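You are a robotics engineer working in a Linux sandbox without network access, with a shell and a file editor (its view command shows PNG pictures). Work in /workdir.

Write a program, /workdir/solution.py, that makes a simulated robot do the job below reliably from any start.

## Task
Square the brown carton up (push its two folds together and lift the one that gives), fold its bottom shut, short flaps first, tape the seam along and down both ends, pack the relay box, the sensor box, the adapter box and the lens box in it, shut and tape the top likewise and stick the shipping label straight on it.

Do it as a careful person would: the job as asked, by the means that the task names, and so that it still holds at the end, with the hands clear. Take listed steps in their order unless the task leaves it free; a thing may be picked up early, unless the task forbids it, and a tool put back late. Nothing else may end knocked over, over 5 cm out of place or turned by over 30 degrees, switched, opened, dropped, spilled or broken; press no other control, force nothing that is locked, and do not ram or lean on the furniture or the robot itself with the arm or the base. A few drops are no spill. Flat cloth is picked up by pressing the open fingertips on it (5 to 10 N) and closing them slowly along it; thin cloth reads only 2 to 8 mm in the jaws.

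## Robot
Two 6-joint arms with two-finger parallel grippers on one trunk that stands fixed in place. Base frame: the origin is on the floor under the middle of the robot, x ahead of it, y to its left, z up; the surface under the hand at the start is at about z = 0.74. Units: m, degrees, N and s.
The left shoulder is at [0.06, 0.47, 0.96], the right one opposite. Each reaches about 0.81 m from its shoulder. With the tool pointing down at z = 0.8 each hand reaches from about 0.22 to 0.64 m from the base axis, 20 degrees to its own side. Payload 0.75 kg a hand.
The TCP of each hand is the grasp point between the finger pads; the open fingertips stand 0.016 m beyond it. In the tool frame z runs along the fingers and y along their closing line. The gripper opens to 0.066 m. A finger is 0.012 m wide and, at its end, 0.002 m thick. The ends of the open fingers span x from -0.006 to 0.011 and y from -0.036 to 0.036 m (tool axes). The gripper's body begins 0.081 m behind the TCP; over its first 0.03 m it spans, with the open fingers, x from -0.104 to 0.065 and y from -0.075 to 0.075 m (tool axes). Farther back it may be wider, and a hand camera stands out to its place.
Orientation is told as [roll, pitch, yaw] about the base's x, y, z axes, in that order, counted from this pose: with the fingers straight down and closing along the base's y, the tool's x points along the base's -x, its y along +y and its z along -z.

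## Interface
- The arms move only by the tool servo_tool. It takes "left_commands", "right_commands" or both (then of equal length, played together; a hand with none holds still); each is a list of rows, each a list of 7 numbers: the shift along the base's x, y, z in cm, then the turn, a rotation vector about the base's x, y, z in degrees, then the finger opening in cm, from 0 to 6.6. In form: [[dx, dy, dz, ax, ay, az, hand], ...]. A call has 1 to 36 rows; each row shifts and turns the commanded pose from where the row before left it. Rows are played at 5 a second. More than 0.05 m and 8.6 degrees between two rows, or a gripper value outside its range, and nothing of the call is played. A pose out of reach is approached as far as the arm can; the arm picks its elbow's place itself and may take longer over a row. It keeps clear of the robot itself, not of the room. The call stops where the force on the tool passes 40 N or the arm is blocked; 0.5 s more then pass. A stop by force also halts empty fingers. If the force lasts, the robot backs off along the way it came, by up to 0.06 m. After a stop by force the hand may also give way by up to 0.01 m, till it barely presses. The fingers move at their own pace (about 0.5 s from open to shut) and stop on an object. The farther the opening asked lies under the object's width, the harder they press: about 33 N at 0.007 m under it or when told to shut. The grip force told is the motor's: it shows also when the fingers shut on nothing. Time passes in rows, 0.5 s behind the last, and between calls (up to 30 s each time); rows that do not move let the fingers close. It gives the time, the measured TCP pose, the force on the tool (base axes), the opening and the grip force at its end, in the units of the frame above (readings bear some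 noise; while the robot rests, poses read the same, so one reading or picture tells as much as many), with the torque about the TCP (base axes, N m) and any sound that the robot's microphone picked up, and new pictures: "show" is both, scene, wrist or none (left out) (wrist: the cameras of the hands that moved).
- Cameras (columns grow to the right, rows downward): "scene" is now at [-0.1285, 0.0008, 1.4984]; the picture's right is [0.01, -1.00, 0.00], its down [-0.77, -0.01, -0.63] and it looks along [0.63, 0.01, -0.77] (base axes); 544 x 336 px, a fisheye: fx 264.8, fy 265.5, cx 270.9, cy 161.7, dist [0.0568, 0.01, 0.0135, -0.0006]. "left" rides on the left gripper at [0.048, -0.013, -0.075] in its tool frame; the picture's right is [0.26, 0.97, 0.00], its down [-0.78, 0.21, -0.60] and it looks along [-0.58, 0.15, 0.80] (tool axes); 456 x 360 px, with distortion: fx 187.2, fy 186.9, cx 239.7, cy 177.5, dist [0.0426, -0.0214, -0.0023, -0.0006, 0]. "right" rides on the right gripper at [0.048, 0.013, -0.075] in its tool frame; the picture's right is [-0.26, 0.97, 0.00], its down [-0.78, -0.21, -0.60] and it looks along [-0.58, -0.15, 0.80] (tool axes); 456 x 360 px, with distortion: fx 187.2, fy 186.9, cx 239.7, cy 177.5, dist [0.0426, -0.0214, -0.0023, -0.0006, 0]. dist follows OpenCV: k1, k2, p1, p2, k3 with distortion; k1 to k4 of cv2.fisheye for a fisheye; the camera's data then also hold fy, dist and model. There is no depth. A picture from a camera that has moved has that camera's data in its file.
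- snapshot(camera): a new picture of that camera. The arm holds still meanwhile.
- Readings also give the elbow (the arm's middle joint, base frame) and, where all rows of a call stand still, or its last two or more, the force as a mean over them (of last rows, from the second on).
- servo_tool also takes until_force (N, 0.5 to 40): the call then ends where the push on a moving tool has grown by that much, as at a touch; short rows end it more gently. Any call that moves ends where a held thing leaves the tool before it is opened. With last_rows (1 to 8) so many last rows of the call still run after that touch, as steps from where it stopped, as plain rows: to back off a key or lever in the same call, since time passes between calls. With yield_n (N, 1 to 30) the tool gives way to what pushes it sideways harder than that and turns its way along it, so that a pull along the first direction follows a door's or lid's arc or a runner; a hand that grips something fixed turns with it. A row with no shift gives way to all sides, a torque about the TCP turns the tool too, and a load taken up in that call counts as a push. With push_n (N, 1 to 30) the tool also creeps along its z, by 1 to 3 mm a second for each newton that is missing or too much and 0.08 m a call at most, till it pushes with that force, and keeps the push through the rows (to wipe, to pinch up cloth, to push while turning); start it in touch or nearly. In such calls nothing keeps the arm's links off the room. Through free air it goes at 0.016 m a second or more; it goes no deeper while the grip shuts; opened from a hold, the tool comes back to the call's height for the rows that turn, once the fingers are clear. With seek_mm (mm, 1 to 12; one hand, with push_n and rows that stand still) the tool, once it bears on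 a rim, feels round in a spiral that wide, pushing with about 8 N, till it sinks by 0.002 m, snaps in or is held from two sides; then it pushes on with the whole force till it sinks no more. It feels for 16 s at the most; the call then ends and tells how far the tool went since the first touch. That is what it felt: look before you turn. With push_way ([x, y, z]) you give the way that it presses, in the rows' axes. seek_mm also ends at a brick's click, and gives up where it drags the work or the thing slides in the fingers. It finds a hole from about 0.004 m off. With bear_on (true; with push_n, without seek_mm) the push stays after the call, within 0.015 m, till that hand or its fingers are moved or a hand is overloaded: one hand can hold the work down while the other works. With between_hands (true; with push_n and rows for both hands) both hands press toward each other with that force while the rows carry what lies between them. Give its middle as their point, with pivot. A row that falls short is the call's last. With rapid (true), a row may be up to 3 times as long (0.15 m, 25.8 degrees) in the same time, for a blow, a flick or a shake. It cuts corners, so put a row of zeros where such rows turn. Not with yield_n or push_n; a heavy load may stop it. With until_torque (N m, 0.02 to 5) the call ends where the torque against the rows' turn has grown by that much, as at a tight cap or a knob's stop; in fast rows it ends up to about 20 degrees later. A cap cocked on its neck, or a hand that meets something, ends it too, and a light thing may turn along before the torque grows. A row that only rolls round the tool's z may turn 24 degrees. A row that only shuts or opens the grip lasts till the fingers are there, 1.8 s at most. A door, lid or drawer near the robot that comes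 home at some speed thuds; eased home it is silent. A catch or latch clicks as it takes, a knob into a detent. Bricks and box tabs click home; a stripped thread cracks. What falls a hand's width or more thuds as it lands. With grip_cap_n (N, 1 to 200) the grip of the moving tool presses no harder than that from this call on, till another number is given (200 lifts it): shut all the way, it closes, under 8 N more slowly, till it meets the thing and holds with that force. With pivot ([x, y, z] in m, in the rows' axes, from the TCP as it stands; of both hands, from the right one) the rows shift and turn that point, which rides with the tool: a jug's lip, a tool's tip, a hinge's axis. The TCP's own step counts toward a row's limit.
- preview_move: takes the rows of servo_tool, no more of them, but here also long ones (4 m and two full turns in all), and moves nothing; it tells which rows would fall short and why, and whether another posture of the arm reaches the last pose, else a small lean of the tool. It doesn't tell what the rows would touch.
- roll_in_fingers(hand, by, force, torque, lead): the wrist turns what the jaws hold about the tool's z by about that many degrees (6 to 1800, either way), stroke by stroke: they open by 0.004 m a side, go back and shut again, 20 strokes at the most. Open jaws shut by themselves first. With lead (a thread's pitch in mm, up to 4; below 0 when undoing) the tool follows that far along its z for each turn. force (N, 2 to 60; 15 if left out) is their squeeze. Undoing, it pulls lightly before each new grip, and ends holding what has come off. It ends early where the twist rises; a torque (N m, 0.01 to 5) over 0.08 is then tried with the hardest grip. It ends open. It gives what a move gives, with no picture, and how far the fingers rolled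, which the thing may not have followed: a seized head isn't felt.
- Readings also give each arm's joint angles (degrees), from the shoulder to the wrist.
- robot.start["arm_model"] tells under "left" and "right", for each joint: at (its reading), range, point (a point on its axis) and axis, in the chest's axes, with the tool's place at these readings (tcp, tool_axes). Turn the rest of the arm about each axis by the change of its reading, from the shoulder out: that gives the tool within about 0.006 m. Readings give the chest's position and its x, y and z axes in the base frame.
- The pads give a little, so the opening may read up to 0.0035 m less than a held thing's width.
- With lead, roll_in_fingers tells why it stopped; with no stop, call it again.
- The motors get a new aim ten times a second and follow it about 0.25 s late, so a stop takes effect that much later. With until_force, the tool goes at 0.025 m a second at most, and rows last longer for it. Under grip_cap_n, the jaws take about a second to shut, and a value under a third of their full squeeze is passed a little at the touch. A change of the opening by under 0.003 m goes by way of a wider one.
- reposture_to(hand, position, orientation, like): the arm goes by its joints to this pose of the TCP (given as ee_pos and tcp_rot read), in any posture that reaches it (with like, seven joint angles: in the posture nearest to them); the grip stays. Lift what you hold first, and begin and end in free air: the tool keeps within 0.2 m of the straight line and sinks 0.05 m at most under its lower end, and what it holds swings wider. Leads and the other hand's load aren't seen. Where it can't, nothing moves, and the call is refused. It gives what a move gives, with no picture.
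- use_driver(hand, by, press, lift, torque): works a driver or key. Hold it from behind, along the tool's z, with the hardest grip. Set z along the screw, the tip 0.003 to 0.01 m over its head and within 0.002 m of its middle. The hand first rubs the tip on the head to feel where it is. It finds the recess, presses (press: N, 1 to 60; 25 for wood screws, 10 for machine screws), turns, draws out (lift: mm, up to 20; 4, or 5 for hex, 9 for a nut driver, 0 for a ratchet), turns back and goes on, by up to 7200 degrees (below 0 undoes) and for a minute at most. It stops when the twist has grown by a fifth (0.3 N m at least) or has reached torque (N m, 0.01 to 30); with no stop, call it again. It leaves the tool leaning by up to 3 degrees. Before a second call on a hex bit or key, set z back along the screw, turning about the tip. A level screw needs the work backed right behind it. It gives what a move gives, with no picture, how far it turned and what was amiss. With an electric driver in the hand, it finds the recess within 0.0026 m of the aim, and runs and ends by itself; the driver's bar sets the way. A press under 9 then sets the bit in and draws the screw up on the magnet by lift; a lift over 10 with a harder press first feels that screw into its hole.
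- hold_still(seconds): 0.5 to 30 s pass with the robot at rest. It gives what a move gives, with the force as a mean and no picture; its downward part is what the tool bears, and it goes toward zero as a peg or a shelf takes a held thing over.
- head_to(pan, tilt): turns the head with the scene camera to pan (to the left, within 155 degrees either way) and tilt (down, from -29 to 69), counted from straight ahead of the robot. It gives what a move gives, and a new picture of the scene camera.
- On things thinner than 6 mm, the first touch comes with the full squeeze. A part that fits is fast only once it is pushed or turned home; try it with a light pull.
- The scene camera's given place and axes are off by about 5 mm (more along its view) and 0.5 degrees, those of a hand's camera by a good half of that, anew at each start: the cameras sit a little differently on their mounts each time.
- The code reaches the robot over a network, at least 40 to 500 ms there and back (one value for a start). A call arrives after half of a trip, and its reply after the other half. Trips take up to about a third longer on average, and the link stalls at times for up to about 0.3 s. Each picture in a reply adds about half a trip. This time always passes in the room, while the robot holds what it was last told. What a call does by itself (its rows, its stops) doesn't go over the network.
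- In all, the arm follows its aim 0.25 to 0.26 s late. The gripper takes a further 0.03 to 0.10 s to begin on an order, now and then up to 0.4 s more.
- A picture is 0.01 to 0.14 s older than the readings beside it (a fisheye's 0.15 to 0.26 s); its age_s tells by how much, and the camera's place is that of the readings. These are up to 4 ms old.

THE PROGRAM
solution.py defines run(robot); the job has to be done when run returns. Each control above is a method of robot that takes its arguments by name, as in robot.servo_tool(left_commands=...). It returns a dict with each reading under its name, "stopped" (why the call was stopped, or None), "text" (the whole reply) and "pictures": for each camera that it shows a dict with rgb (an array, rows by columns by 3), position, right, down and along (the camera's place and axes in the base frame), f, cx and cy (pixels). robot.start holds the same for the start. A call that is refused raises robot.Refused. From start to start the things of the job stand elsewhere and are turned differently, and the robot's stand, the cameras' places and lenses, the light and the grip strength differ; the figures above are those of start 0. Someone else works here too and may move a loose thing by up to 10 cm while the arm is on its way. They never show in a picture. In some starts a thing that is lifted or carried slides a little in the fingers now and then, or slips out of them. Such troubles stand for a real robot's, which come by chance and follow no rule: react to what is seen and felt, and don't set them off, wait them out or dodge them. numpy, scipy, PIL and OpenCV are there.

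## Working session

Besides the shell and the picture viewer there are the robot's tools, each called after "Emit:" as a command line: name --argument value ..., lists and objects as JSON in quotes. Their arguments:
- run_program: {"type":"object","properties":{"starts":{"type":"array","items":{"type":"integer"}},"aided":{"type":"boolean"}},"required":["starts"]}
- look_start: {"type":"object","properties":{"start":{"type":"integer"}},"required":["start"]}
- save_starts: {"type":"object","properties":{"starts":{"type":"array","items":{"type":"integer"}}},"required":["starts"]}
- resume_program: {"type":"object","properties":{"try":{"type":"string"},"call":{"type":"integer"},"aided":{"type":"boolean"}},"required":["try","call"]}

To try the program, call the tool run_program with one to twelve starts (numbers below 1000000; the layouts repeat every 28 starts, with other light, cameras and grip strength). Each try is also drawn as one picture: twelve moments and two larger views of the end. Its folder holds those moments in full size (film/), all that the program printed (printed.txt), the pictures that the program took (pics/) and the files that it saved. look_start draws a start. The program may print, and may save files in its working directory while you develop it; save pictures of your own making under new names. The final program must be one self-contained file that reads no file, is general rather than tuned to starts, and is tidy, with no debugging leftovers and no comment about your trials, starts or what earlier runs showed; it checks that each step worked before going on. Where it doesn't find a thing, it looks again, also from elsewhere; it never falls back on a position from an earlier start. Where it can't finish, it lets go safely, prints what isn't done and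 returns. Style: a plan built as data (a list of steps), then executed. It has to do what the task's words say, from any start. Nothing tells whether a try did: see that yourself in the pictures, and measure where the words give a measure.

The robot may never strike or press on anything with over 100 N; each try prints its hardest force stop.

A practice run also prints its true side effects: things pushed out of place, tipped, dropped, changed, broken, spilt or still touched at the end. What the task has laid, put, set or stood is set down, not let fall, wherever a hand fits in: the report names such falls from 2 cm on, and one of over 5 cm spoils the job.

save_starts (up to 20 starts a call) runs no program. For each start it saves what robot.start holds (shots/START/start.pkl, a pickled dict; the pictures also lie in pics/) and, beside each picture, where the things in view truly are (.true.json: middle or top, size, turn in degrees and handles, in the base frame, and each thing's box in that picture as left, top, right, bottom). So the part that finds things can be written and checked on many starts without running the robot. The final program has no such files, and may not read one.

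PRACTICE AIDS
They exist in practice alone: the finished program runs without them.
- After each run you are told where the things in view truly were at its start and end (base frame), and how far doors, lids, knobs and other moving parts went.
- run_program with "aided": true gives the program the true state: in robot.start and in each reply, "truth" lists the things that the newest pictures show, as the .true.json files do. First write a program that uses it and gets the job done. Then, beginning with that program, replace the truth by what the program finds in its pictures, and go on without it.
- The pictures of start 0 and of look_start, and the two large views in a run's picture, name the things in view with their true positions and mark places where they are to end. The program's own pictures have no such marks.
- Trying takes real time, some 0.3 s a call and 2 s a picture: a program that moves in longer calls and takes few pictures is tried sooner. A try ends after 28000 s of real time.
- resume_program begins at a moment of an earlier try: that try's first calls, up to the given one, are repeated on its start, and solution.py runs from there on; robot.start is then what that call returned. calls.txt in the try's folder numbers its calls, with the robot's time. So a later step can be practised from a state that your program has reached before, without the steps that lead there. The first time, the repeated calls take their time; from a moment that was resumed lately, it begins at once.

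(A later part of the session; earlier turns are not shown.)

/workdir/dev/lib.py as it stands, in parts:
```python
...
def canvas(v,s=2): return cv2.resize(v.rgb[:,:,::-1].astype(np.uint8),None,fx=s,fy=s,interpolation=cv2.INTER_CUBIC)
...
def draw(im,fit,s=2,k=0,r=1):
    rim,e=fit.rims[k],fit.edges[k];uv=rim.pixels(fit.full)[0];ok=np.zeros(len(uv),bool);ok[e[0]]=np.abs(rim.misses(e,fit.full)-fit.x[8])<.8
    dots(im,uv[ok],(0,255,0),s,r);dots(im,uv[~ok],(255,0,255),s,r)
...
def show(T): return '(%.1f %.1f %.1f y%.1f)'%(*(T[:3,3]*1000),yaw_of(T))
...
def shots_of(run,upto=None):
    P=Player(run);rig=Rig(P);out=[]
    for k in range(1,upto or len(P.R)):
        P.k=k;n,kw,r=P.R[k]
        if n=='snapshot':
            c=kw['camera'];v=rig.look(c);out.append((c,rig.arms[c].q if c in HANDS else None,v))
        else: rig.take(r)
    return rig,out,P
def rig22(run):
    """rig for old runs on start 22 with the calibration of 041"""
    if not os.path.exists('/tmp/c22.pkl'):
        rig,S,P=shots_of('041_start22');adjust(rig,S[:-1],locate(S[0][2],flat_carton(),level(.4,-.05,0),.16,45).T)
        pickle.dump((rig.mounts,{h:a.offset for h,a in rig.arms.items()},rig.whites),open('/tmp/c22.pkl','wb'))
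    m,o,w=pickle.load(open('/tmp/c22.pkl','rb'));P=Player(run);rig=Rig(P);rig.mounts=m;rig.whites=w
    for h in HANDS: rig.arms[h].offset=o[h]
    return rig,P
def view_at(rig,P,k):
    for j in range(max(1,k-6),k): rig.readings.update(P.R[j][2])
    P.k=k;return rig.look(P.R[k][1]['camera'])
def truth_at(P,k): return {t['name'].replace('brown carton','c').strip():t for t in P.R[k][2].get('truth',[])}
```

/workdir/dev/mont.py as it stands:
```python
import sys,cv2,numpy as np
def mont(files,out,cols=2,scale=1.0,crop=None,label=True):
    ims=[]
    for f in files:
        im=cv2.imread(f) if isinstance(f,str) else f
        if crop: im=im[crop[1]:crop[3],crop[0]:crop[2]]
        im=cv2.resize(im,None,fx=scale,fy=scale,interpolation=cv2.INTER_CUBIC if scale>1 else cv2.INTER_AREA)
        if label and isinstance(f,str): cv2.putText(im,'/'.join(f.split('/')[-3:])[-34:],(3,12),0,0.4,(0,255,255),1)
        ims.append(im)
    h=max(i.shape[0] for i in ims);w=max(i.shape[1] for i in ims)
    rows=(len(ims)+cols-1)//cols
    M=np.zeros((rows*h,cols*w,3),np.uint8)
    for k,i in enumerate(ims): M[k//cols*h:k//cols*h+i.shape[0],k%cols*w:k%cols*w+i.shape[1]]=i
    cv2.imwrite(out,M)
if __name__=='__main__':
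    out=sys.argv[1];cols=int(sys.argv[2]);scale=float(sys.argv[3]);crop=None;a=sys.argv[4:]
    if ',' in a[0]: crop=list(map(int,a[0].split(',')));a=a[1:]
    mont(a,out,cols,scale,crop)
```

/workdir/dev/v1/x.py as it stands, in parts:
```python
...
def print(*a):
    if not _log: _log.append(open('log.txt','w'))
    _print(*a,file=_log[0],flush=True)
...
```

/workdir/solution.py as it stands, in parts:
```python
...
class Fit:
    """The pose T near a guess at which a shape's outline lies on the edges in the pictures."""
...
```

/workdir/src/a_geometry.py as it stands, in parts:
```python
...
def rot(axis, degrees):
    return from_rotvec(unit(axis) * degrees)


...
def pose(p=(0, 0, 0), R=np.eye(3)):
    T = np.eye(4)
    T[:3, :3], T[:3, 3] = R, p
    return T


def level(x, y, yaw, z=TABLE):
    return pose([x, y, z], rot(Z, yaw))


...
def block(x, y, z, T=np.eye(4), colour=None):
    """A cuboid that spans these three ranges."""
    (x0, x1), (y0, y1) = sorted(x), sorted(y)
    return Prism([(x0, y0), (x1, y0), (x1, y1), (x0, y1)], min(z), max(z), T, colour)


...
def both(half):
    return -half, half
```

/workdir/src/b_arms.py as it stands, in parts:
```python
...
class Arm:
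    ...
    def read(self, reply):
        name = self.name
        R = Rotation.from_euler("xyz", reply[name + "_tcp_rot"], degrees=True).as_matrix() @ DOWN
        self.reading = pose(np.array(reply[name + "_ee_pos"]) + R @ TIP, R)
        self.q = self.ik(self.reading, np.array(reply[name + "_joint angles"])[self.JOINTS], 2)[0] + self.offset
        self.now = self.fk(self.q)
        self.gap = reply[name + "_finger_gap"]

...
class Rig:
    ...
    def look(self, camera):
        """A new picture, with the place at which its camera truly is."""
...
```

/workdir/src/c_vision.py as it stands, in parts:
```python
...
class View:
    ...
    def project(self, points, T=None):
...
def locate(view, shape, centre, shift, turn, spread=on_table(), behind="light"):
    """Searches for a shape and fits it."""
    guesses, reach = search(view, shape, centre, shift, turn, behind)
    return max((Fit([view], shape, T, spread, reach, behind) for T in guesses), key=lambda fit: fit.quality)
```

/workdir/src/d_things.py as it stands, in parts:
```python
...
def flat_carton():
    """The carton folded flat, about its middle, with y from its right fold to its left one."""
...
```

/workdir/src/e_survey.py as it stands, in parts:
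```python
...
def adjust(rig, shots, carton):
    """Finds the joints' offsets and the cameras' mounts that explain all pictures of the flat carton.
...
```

View /workdir/view/a.png

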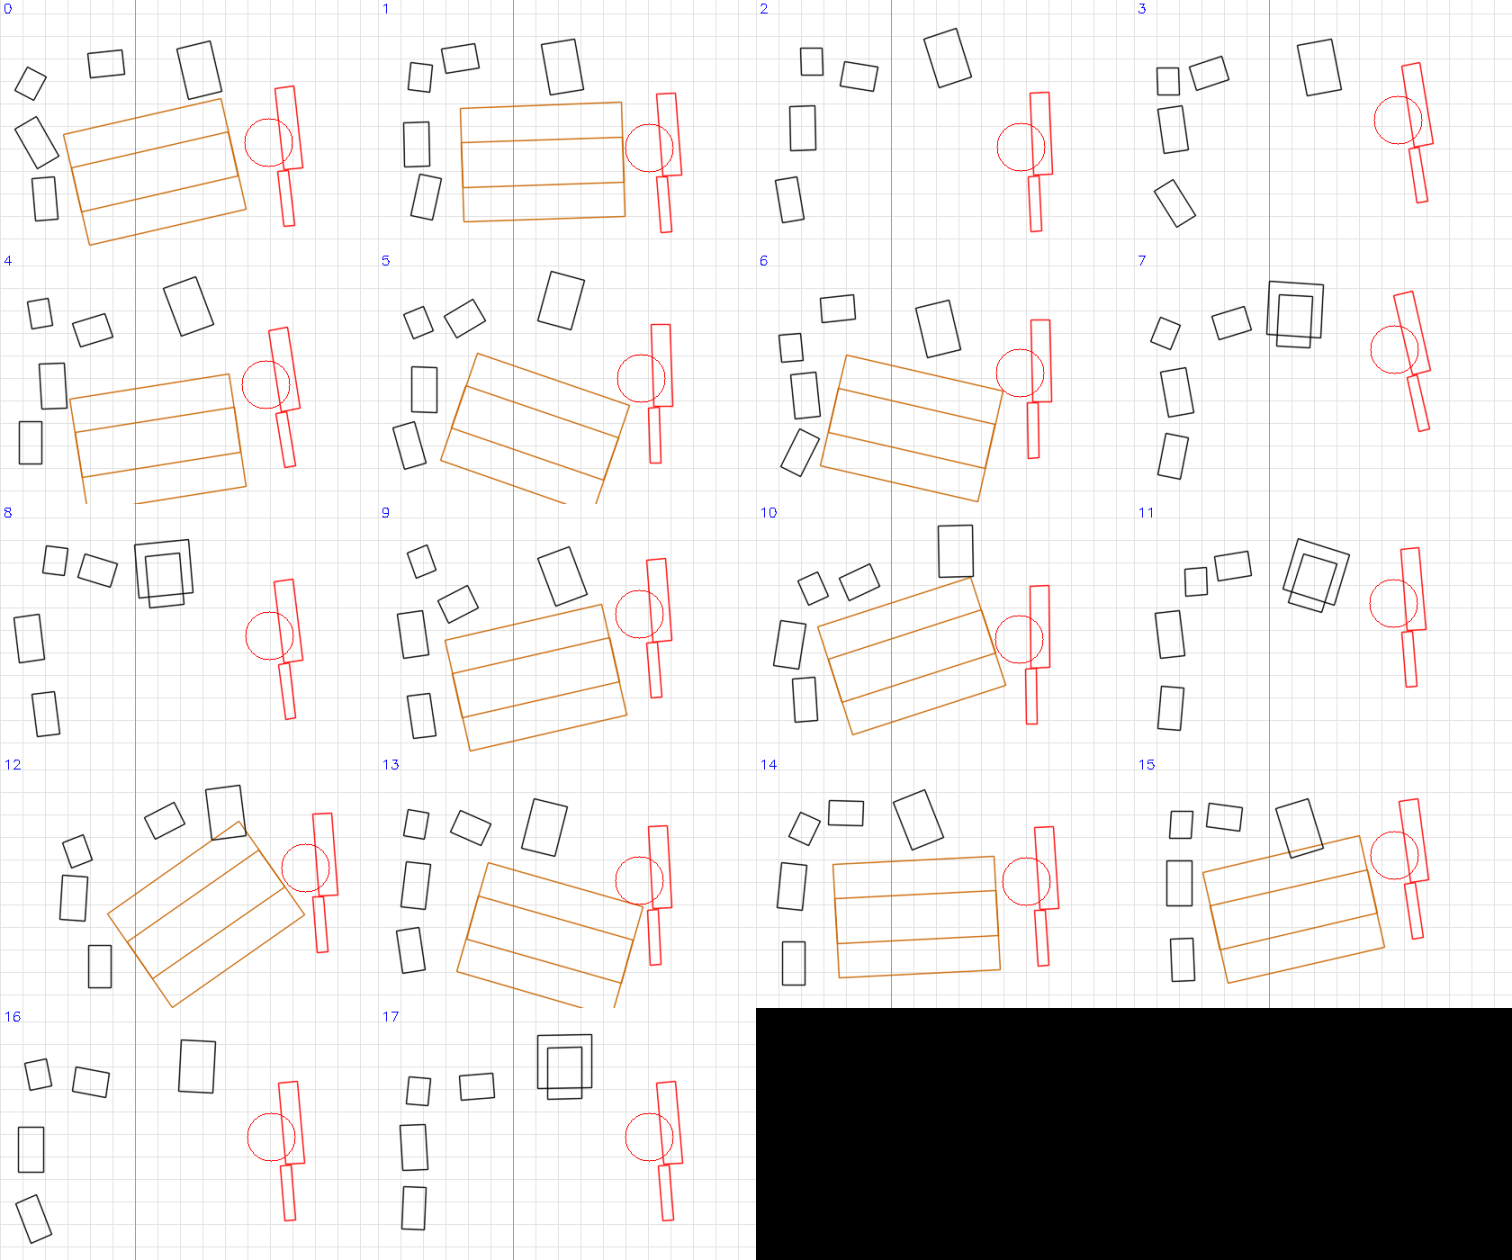

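View /workdir/runs/040_start22/film.png

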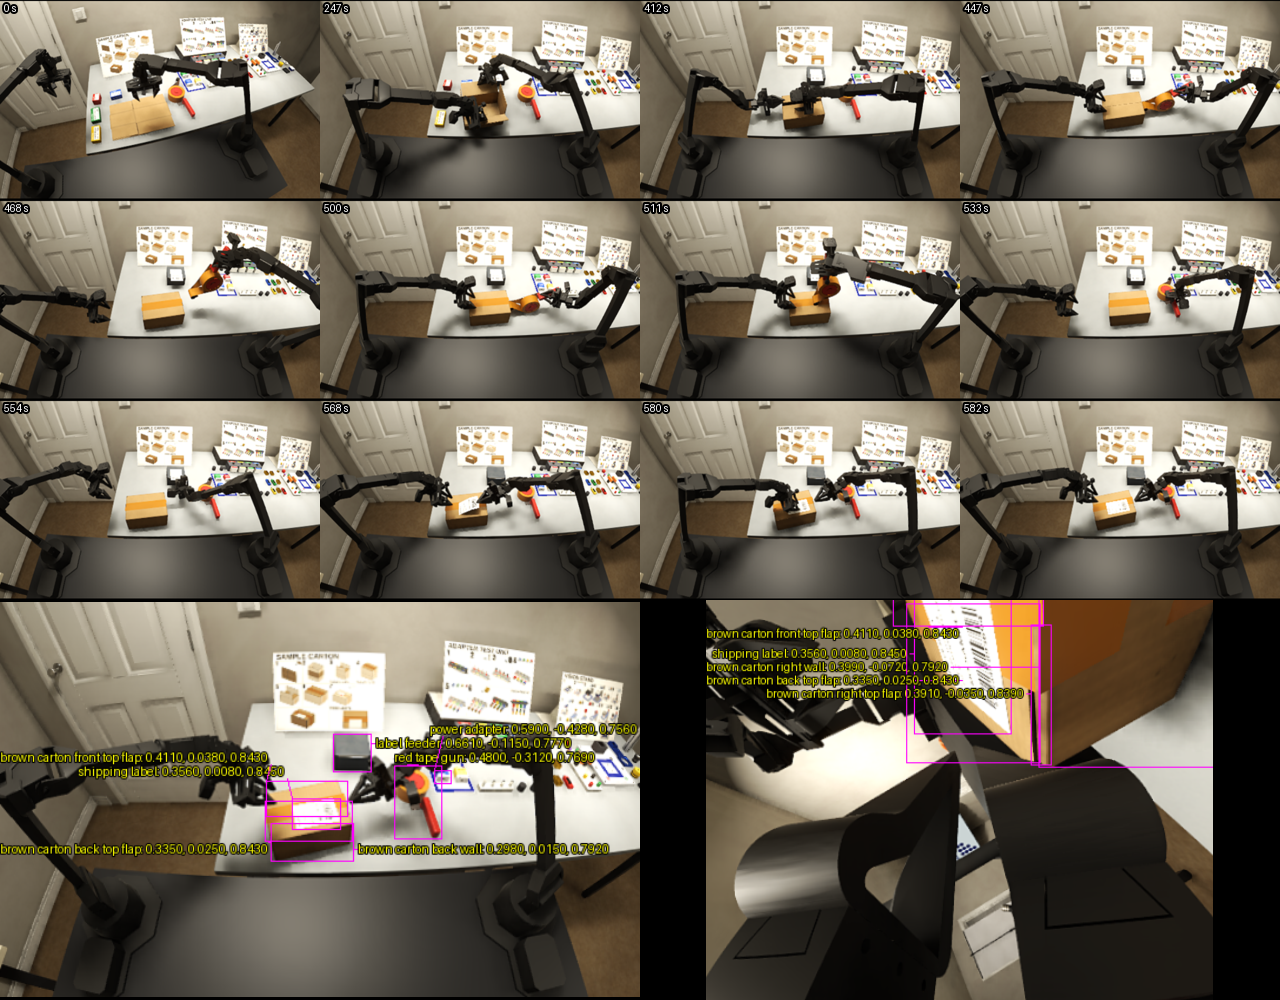

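```bash
cd /workdir && cut -c1-170 runs/040_start22/log.txt | sed -n '150,215p' | grep -v '^held'; tail -25 runs/040_start22/log.txt | cut -c1-170
```

```text
 #149 l 251,-36,874 d 9.5,-0.4,7.4 r -0.9,-0.6,0.7 F 6,-0,10 gap 0.0 q 66,22,101,22,25,146 dq 0.9,0.5,0.4,0.2,0.1,0.1
 #149 r 483,2,875 d -4.4,6.7,8.1 r 0.7,-0.1,0.7 F -18,-11,6 gap 0.0 q 39,49,52,33,64,110 dq -0.6,0.3,0.8,-0.4,-0.6,-0.1
   T#150 c:[0.29, -0.027, 0.792] y100 t90 bbF:90 btF:-57 bw:88 fbF:90 ftF:-57 lbF:90 ltF:-0 lw:92
   T#153 c:[0.29, -0.027, 0.792] y99 t90 btF:-26 bw:88 ftF:-26 lbF:90 ltF:-0 lw:92 rbF:90 rtF:-0
   T#154 relay box:[0.47, 0.22, 0.755] y3 t0
   T#155 c:[0.29, -0.027, 0.792] y99 t90
frame [ 0.366  -0.0175  0.792 ] 9.0
pick #157 l 469,221,754 d -0.8,1.2,-2.3 r 0.0,0.3,0.1 F 10,-6,10 gap 55.7 q 29,46,76,5,66,29 dq 0.1,-0.2,-0.1,-0.1,0.0,0.1
set #160 l 339,-61,768 d -0.3,1.7,-2.2 r 0.3,0.2,0.0 F 4,-3,4 gap 55.7 q 57,62,42,16,74,153 dq 0.0,-0.1,-0.3,0.1,-0.0,-0.0
   T#161 c:[0.29, -0.027, 0.792] y99 t90 relay box:[0.341, -0.061, 0.768] y99 t13
   T#163 adapter box:[0.605, 0.08, 0.757] y-86 t0 c:[0.288, -0.028, 0.792] y99 t90 lens box:[0.595, 0.21, 0.762] y-5 t0 relay box:[0.339, -0.061, 0.762] y99 t0 sensor box
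   T#164 sensor box:[0.335, 0.22, 0.756] y-2 t0
   T#165 c:[0.288, -0.028, 0.792] y99 t90
frame [ 0.364  -0.0185  0.792 ] 9.0
pick #167 l 333,222,757 d -1.8,2.3,-1.5 r 0.3,-0.1,-0.0 F -2,2,8 gap 49.3 q 39,29,109,7,49,32 dq -0.0,0.1,-0.6,0.3,0.4,-0.2
set #170 l 401,-56,770 d 0.7,1.1,-1.2 r 0.0,-0.2,-0.0 F -0,1,4 gap 49.3 q 60,59,48,-10,60,162 dq 0.1,0.1,-0.6,0.2,0.5,-0.0
   T#171 c:[0.288, -0.028, 0.792] y99 t90 sensor box:[0.403, -0.055, 0.77] y99 t14
   T#173 c:[0.288, -0.027, 0.792] y99 t90 lens box:[0.595, 0.21, 0.762] y-5 t0 relay box:[0.334, -0.063, 0.762] y99 t0 sensor box:[0.405, -0.055, 0.763] y99 t0
   T#174 lens box:[0.595, 0.21, 0.762] y-5 t0
stage lens 0 10 0 0 0.5603773695993188
pick #176 l 594,211,764 d -0.9,1.4,-4.5 r 0.4,0.2,0.1 F 7,-3,9 gap 47.4 q 27,55,55,-5,61,24 dq -0.0,-0.4,-0.1,0.3,0.2,-0.2
   T#180 lens box:[0.338, 0.216, 0.762] y0 t0
   T#181 adapter box:[0.605, 0.08, 0.757] y-86 t0
stage adapter 0 48 0 0 0.5840281905309664
  IK left call 183 way 1 0.0031 [ 23.  69.  41.  53.  56. -88.]
pick #183 l 607,80,762 d 1.8,-0.3,4.2 r -0.0,-0.6,0.2 F -14,8,7 gap 52.8 q 23,69,42,52,56,-88 dq -0.0,0.2,-0.2,0.1,0.3,0.0
   T#187 adapter box:[0.476, 0.211, 0.757] y0 t0
   T#188 adapter box:[0.476, 0.211, 0.757] y0 t0
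   T#189 c:[0.288, -0.027, 0.792] y99 t90
frame [ 0.3645 -0.018   0.792 ] 9.0
pick #191 l 481,212,755 d -0.9,1.4,-4.7 r 0.1,0.1,0.3 F 3,-2,6 gap 52.8 q 29,48,71,5,69,28 dq 0.1,-0.3,-0.4,0.0,0.6,-0.2
set #194 l 389,33,770 d 0.2,0.3,-3.8 r 0.0,0.1,-0.1 F 2,-3,4 gap 52.8 q 59,55,56,-16,74,-16 dq 0.1,-0.4,-0.0,-0.0,0.3,0.0
   T#195 adapter box:[0.39, 0.039, 0.772] y-81 t13 c:[0.288, -0.027, 0.792] y99 t90
   T#197 adapter box:[0.39, 0.039, 0.764] y-81 t0 c:[0.292, -0.024, 0.792] y98 t90 lens box:[0.339, 0.216, 0.762] y0 t0 relay box:[0.335, -0.062, 0.762] y99 t0 sensor box
   T#198 lens box:[0.339, 0.216, 0.762] y0 t0
   T#199 c:[0.292, -0.024, 0.792] y98 t90
frame [ 0.3685 -0.0165  0.792 ] 8.0
pick #201 l 345,217,769 d -0.4,1.4,-2.3 r 0.2,0.1,0.1 F -2,2,8 gap 47.4 q 38,29,106,7,52,34 dq 0.1,-0.2,-0.2,0.1,0.3,-0.0
set #204 l 337,28,784 d 1.3,1.0,0.4 r 0.2,-0.3,0.1 F 2,-2,14 gap 47.4 q 55,58,48,7,89,-29 dq 0.1,0.0,0.0,0.3,-0.1,-0.1
   T#205 c:[0.292, -0.024, 0.792] y98 t90 lens box:[0.336, 0.035, 0.776] y-81 t13
   T#207 adapter box:[0.397, 0.039, 0.764] y-80 t0 c:[0.292, -0.024, 0.792] y98 t90 lens box:[0.335, 0.034, 0.77] y-81 t0 relay box:[0.335, -0.062, 0.762] y99 t0 sensor b
   T#208 c:[0.292, -0.024, 0.792] y98 t90
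frame [ 0.3685 -0.0165  0.792 ] 8.0
 #213 l 362,56,822 d 4.6,-3.0,5.8 r -0.8,-0.6,-0.0 F -7,11,5 gap 0.0 q 53,37,78,2,61,60 dq 0.2,0.2,0.7,0.0,0.0,0.2
 #213 r 383,-90,822 d 4.0,2.4,5.3 r 0.9,-0.5,-0.2 F -8,-10,5 gap 0.0 q 48,35,82,3,60,39 dq 0.2,0.4,0.4,-0.2,0.2,0.2
   T#214 c:[0.292, -0.024, 0.792] y98 t90 bbF:90 btF:-26 bw:88 fbF:90 ftF:-26 lbF:90 ltF:120 lw:92 rtF:121
   T#216 c:[0.292, -0.024, 0.792] y98 t90 bbF:90 btF:-26 bw:88 fbF:90 ftF:-26 lbF:90 ltF:120 lw:92 rtF:121
   T#218 c:[0.291, -0.024, 0.792] y98 t90 bbF:90 btF:-26 bw:88 fbF:90 ftF:-26 lbF:90 ltF:71 lw:92 rtF:72
 #220 l 457,82,889 d 1.8,-1.1,0.8 r -0.2,0.4,-0.2 F -7,5,7 gap 2.9 q 25,43,106,119,73,54 dq 0.0,-0.2,0.7,0.3,-0.0,-0.8
   T#221 c:[0.292, -0.026, 0.792] y98 t90 bbF:90 btF:-29 bw:88 fbF:90 ftF:-26 lbF:90 ltF:93 lw:92 rtF:104
 #222 l 391,75,875 d 6.6,1.0,10.0 r -1.4,0.9,0.8 F 6,-0,17 gap 5.1 q 31,41,118,128,78,-48 dq 0.4,0.7,0.3,-0.7,-0.5,-1.7
   T#223 c:[0.293, -0.026, 0.793] y98 t90 bbF:90 btF:52 bw:88 fbF:90 ftF:-26 lbF:90 ltF:97 lw:92 rtF:109
 #225 l 384,74,863 d -0.4,0.0,-1.9 r -0.0,-0.0,0.3 F 3,-3,9 gap 2.6 q 32,42,118,128,77,-50 dq -0.1,-0.3,-0.1,-0.5,-0.2,0.5
 #225 r 364,22,871 d 0.9,4.4,9.0 r 1.0,-0.4,0.1 F -9,-8,7 gap 59.5 q 56,26,100,30,11,-78 dq -0.1,0.5,0.6,-0.6,-0.1,0.5
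   T#226 c:[0.293, -0.027, 0.792] y99 t90 bbF:90 btF:67 bw:88 fbF:90 ftF:83 lbF:90 ltF:89 lw:92 rtF:90
 #227 r 367,22,854 d 0.5,3.0,6.2 r 0.9,-0.6,0.1 F -8,-6,11 gap 59.2 q 49,36,82,39,44,-74 dq -0.1,0.5,0.0,-0.5,0.4,0.5
   T#228 c:[0.293, -0.026, 0.792] y99 t90 bbF:90 btF:84 bw:88 fbF:90 ftF:86 lbF:90 ltF:90 lw:92 rtF:90
 #230 l 356,69,849 d -0.8,1.3,0.3 r -0.1,0.1,0.3 F -3,4,16 gap 65.6 q 43,21,113,68,27,-96 dq 0.0,0.3,-0.4,-0.4,0.1,0.2
   T#231 c:[0.293, -0.027, 0.792] y99 t90 bbF:90 btF:90 bw:88 fbF:90 ftF:90 lbF:90 ltF:90 lw:92
   T#232 red tape gun:[0.472, -0.313, 0.769] y4 t0
 #234 r 434,-336,753 d -0.3,-2.3,0.0 r -0.1,0.2,0.0 F 2,1,10 gap 21.8 q 21,27,114,-3,34,-161 dq 0.3,0.1,-0.1,0.0,-0.1,0.3
   T#235 bbF:90 fbF:90 c inside:[0.369, -0.015, 0.748] y99 tNone lw:92
 gun c [ 42.2 -20.6 -12.5] h [-51.9  -3.2 -20.4] tilt 0 yaw 4.0 [0.473, -0.313, 0.769] gap 21.8
   T#237 bbF:90 fbF:90 c inside:[0.369, -0.015, 0.748] y99 tNone lw:92
 gun c [ 35.  -21.7  17.8] h [-25.6  -5.3 -54.4] tilt 45 yaw 3.0 [0.551, -0.304, 0.883] gap 22.1
   T#239 bbF:90 fbF:90 c inside:[0.369, -0.015, 0.748] y99 tNone lw:92
 gun c [ 49.2 -20.2  -9.1] h [-44.7  -4.3 -19.6] tilt 1 yaw 4.0 [0.481, -0.311, 0.772] gap 22.1
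   T#316 c inside:[0.385, -0.056, 0.748] y-84 tNone lw:92
 gun c [ 39.1 -18.   71.7] h [-55.   -1.9  63.5] tilt 0 yaw 4.0 [0.48, -0.312, 0.769] gap 44.8
   T#317 c inside:[0.385, -0.056, 0.748] y-84 tNone
frame [ 0.385 -0.056  0.748] 6.0
   T#325 label feeder:[0.661, -0.115, 0.777] y-90 t0 shipping label:[0.635, -0.115, 0.815] y-90 t0
 #327 r 591,-112,818 d 0.6,3.1,5.1 r -0.5,-1.2,0.4 F -13,-9,11 gap 0.6 q 41,49,96,28,-44,-102 dq -0.2,0.1,0.3,0.1,0.5,0.9
   T#328 label feeder:[0.661, -0.115, 0.777] y-90 t0 shipping label:[0.637, -0.114, 0.818] y-92 t0
 #329 r 578,-116,914 d 0.2,-1.1,-1.2 r -0.2,0.3,-0.3 F 11,8,-9 gap 0.3 q 42,35,102,33,-42,-109 dq -0.0,-0.0,0.0,-0.7,-0.2,0.6
   T#330 label feeder:[0.661, -0.115, 0.777] y-90 t0 shipping label:[0.62, -0.118, 0.896] y-92 t25
   T#331 c inside:[0.367, 0.067, 0.748] y-82 tNone
frame [0.367 0.067 0.748] 8.0
 #332 r 344,15,944 d -0.1,-0.9,-2.6 r -0.2,-0.2,-0.1 F -12,-8,2 gap 0.3 q 38,39,85,-94,-76,-29 dq 0.0,-0.0,-0.3,0.1,-0.2,0.4
   T#335 c inside:[0.367, 0.067, 0.748] y-82 tNone shipping label:[0.345, 0.069, 0.891] y6 t31
   T#338 shipping label:[0.347, 0.054, 0.868] y6 t28
 #340 r 347,-1,856 d 0.4,0.6,3.4 r 0.6,-0.0,0.3 F -12,-12,8 gap 0.3 q 37,46,85,-101,-71,-30 dq 0.1,0.0,0.4,-0.1,0.6,0.1
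   T#341 shipping label:[0.348, 0.05, 0.852] y6 t0
   T#344 shipping label:[0.348, 0.05, 0.852] y6 t0
  ! 346 ['stopped in row 6 (left hand): the force on the tool passed its limit at 40 N (the readings are from after the stop); the commanded pose is now the measured one'
   T#347 shipping label:[0.351, 0.047, 0.852] y7 t0
   T#350 shipping label:[0.35, 0.049, 0.855] y7 t0
 #352 r 355,-34,864 d 4.2,-3.1,8.1 r 0.8,-0.3,0.2 F 11,9,-8 gap 8.3 q 33,43,90,-103,-74,-33 dq 0.7,0.6,0.4,0.3,1.0,-0.1
   T#353 shipping label:[0.351, 0.046, 0.845] y7 t0
   T#356 shipping label:[0.356, 0.007, 0.845] y13 t0
   T#359 shipping label:[0.356, 0.008, 0.845] y13 t0
```

```bash
cd /workdir && cat > dev/t12.py <<'E'
exec(open('/workdir/dev/lib.py').read())
def fs(lab):
    return [block(both(0.059), both(0.06), (0, 0.074), colour="dark"), block((-.083,.031), both(.038), (.074,.076))]
ims=[]
for st in (0,1,4,5,6,9,22):
    rig,S,P=shots_of(f'041_start{st}');adjust.__globals__['note']=lambda *a,**k:0
    adjust(rig,S[:-1],locate(S[0][2],flat_carton(),level(.4,-.05,0),.16,45).T)
    v=rig.look('scene') if P.R[P.k][0]=='snapshot' else None
    T=truth_at(P,P.k);t=T.get('shipping label')
    t0=time.time();f=locate(v,fs(1),level(.66,-.1,0),.13,35)
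    L=f.T@pose([-.026,0,.075])
    print(st,show(L),round(f.quality,2),f.count,t and (t['centre'],t['yaw']+90),round(time.time()-t0,1))
    im=canvas(v,5);draw(im,f,5);c=v.project(f.T[:3,3])*5;ims.append(im[int(c[1])-170:int(c[1])+130,int(c[0])-150:int(c[0])+150])
mont(ims,'view/a.png',4,1)
E
python3 dev/t12.py
```

```text
0 (636.4 -142.6 815.0 y11.6) 0.84 64 ([0.624, -0.143, 0.815], 13.0) 0.1
1 (637.4 -106.9 815.0 y9.1) 0.82 63 ([0.631, -0.11, 0.815], 10.0) 0.1
4 (663.3 -119.2 815.0 y19.4) 0.88 67 ([0.659, -0.119, 0.815], 20.0) 0.1
5 (676.0 -109.7 815.0 y-15.5) 0.79 60 ([0.672, -0.107, 0.815], -15.0) 0.1
6 (615.1 -107.7 815.0 y11.9) 0.8 63 ([0.609, -0.105, 0.815], 14.0) 0.1
9 (626.7 -107.8 815.0 y18.4) 0.56 44 ([0.619, -0.11, 0.815], 21.0) 0.1
22 (643.3 -114.1 815.0 y-0.3) 0.76 59 ([0.635, -0.115, 0.815], 0.0) 0.1
```

View /workdir/view/a.png

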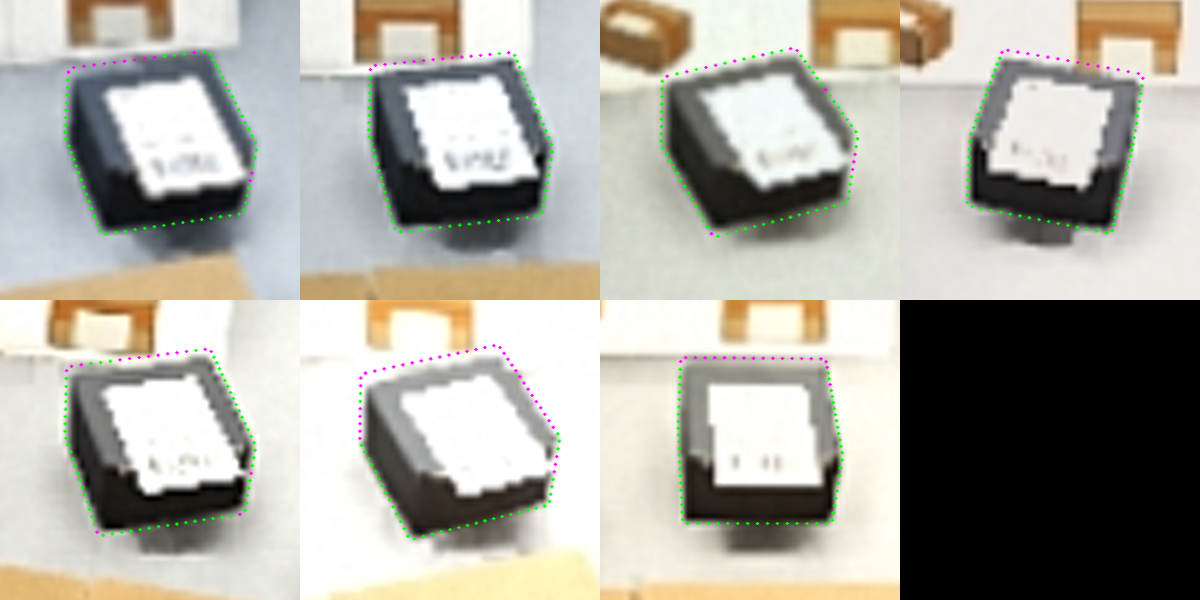

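```bash
cd /workdir && cat > dev/t12.py <<'E'
exec(open('/workdir/dev/lib.py').read())
LAB=[block(both(0.057), both(0.038), (-0.0003, 0), colour="white")]
ims=[]
for st in (0,1,4,5,6,9,22):
    rig,S,P=shots_of(f'041_start{st}');adjust.__globals__['note']=lambda *a,**k:0
    adjust(rig,S[:-1],locate(S[0][2],flat_carton(),level(.4,-.05,0),.16,45).T)
    v=rig.look('scene') if P.R[P.k][0]=='snapshot' else None
    T=truth_at(P,P.k);t=T.get('shipping label')
    t0=time.time();f=locate(v,LAB,level(.64,-.1,0,.815),.13,35,behind=None)
    print(st,show(f.T),round(f.quality,2),f.count,t and (t['centre'],t['yaw']+90),round(time.time()-t0,1))
    im=canvas(v,5);draw(im,f,5);c=v.project(f.T[:3,3])*5;ims.append(im[int(c[1])-150:int(c[1])+150,int(c[0])-150:int(c[0])+150])
rig,P=rig22('040')
for k in range(320,360):
    if P.R[k][0]=='snapshot': print(k,P.R[k][1],end=' ')
print()
for k,kl,x0 in((334,335,(.345,.069,.891,31)),(337,338,(.347,.054,.868,28)),(358,359,(.356,.008,.845,0))):
    for j in(k-1,k,k+1,k+2):
        if P.R[j][0]!='snapshot': continue
        v=view_at(rig,P,j);G=pose(np.add(x0[:3],[.004,-.003,0]),rot(Z,100)@rot(Y,x0[3]))
        f=Fit([v],LAB,G,[.008,.008,.004,3,6,6,0,0],5 if v.fisheye else 25,'card')
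        print(j,P.R[j][1],show(f.T),np.degrees(np.arctan2(f.T[0,1]*-1,f.T[1,1])).round(1),round(f.quality,2),f.count,truth_at(P,j).get('shipping label',{}).get('yaw'))
        if v.fisheye: im=canvas(v,5);draw(im,f,5);c=v.project(f.T[:3,3])*5;ims.append(im[int(c[1])-150:int(c[1])+150,int(c[0])-150:int(c[0])+150])
        else: im=canvas(v,1);draw(im,f,1);ims.append(cv2.resize(im,(300,300)))
mont(ims,'view/a.png',5,1)
E
python3 dev/t12.py
```

```text
0 (627.9 -144.7 815.0 y12.0) 1.0 78 ([0.624, -0.143, 0.815], 13.0) 0.1
1 (632.1 -108.6 815.0 y10.1) 1.0 78 ([0.631, -0.11, 0.815], 10.0) 0.1
4 (658.9 -120.4 815.0 y19.4) 0.97 75 ([0.659, -0.119, 0.815], 20.0) 0.1
5 (668.7 -107.7 815.0 y-15.7) 1.0 77 ([0.672, -0.107, 0.815], -15.0) 0.1
6 (609.1 -109.6 815.0 y13.4) 0.99 82 ([0.609, -0.105, 0.815], 14.0) 0.1
9 (618.0 -110.5 815.0 y20.4) 0.95 77 ([0.619, -0.11, 0.815], 21.0) 0.1
22 (634.9 -114.6 815.0 y0.4) 1.0 78 ([0.635, -0.115, 0.815], 0.0) 0.1
321 {'camera': 'left'} 322 {'camera': 'right'} 325 {'camera': 'scene'} 328 {'camera': 'scene'} 330 {'camera': 'scene'} 331 {'camera': 'scene'} 335 {'camera': 'scene'} 336 {'camera': 'left'} 338 {'camera': 'scene'} 339 {'camera': 'left'} 341 {'camera': 'scene'} 342 {'camera': 'left'} 344 {'camera': 'scene'} 345 {'camera': 'left'} 347 {'camera': 'scene'} 348 {'camera': 'left'} 350 {'camera': 'scene'} 351 {'camera': 'left'} 353 {'camera': 'scene'} 354 {'camera': 'left'} 356 {'camera': 'scene'} 357 {'camera': 'left'} 359 {'camera': 'scene'} 
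335 {'camera': 'scene'} (349.6 67.5 891.4 y97.1) 97.6 0.81 60 6.0
336 {'camera': 'left'} (343.5 71.4 896.2 y95.9) 96.2 0.78 107 6.0
336 {'camera': 'left'} (352.4 66.9 861.8 y96.6) 96.3 0.56 72 6.0
338 {'camera': 'scene'} (350.5 53.8 867.4 y96.1) 96.6 0.89 78 6.0
339 {'camera': 'left'} (346.3 56.0 872.2 y96.3) 96.6 0.85 103 6.0
357 {'camera': 'left'} (356.0 7.7 843.6 y103.2) 103.2 0.77 150 13.0
359 {'camera': 'scene'} (355.7 6.9 844.8 y102.4) 102.4 1.0 87 13.0
360 {'camera': 'left'} (355.4 8.6 846.0 y103.1) 103.1 0.89 137 13.0
```

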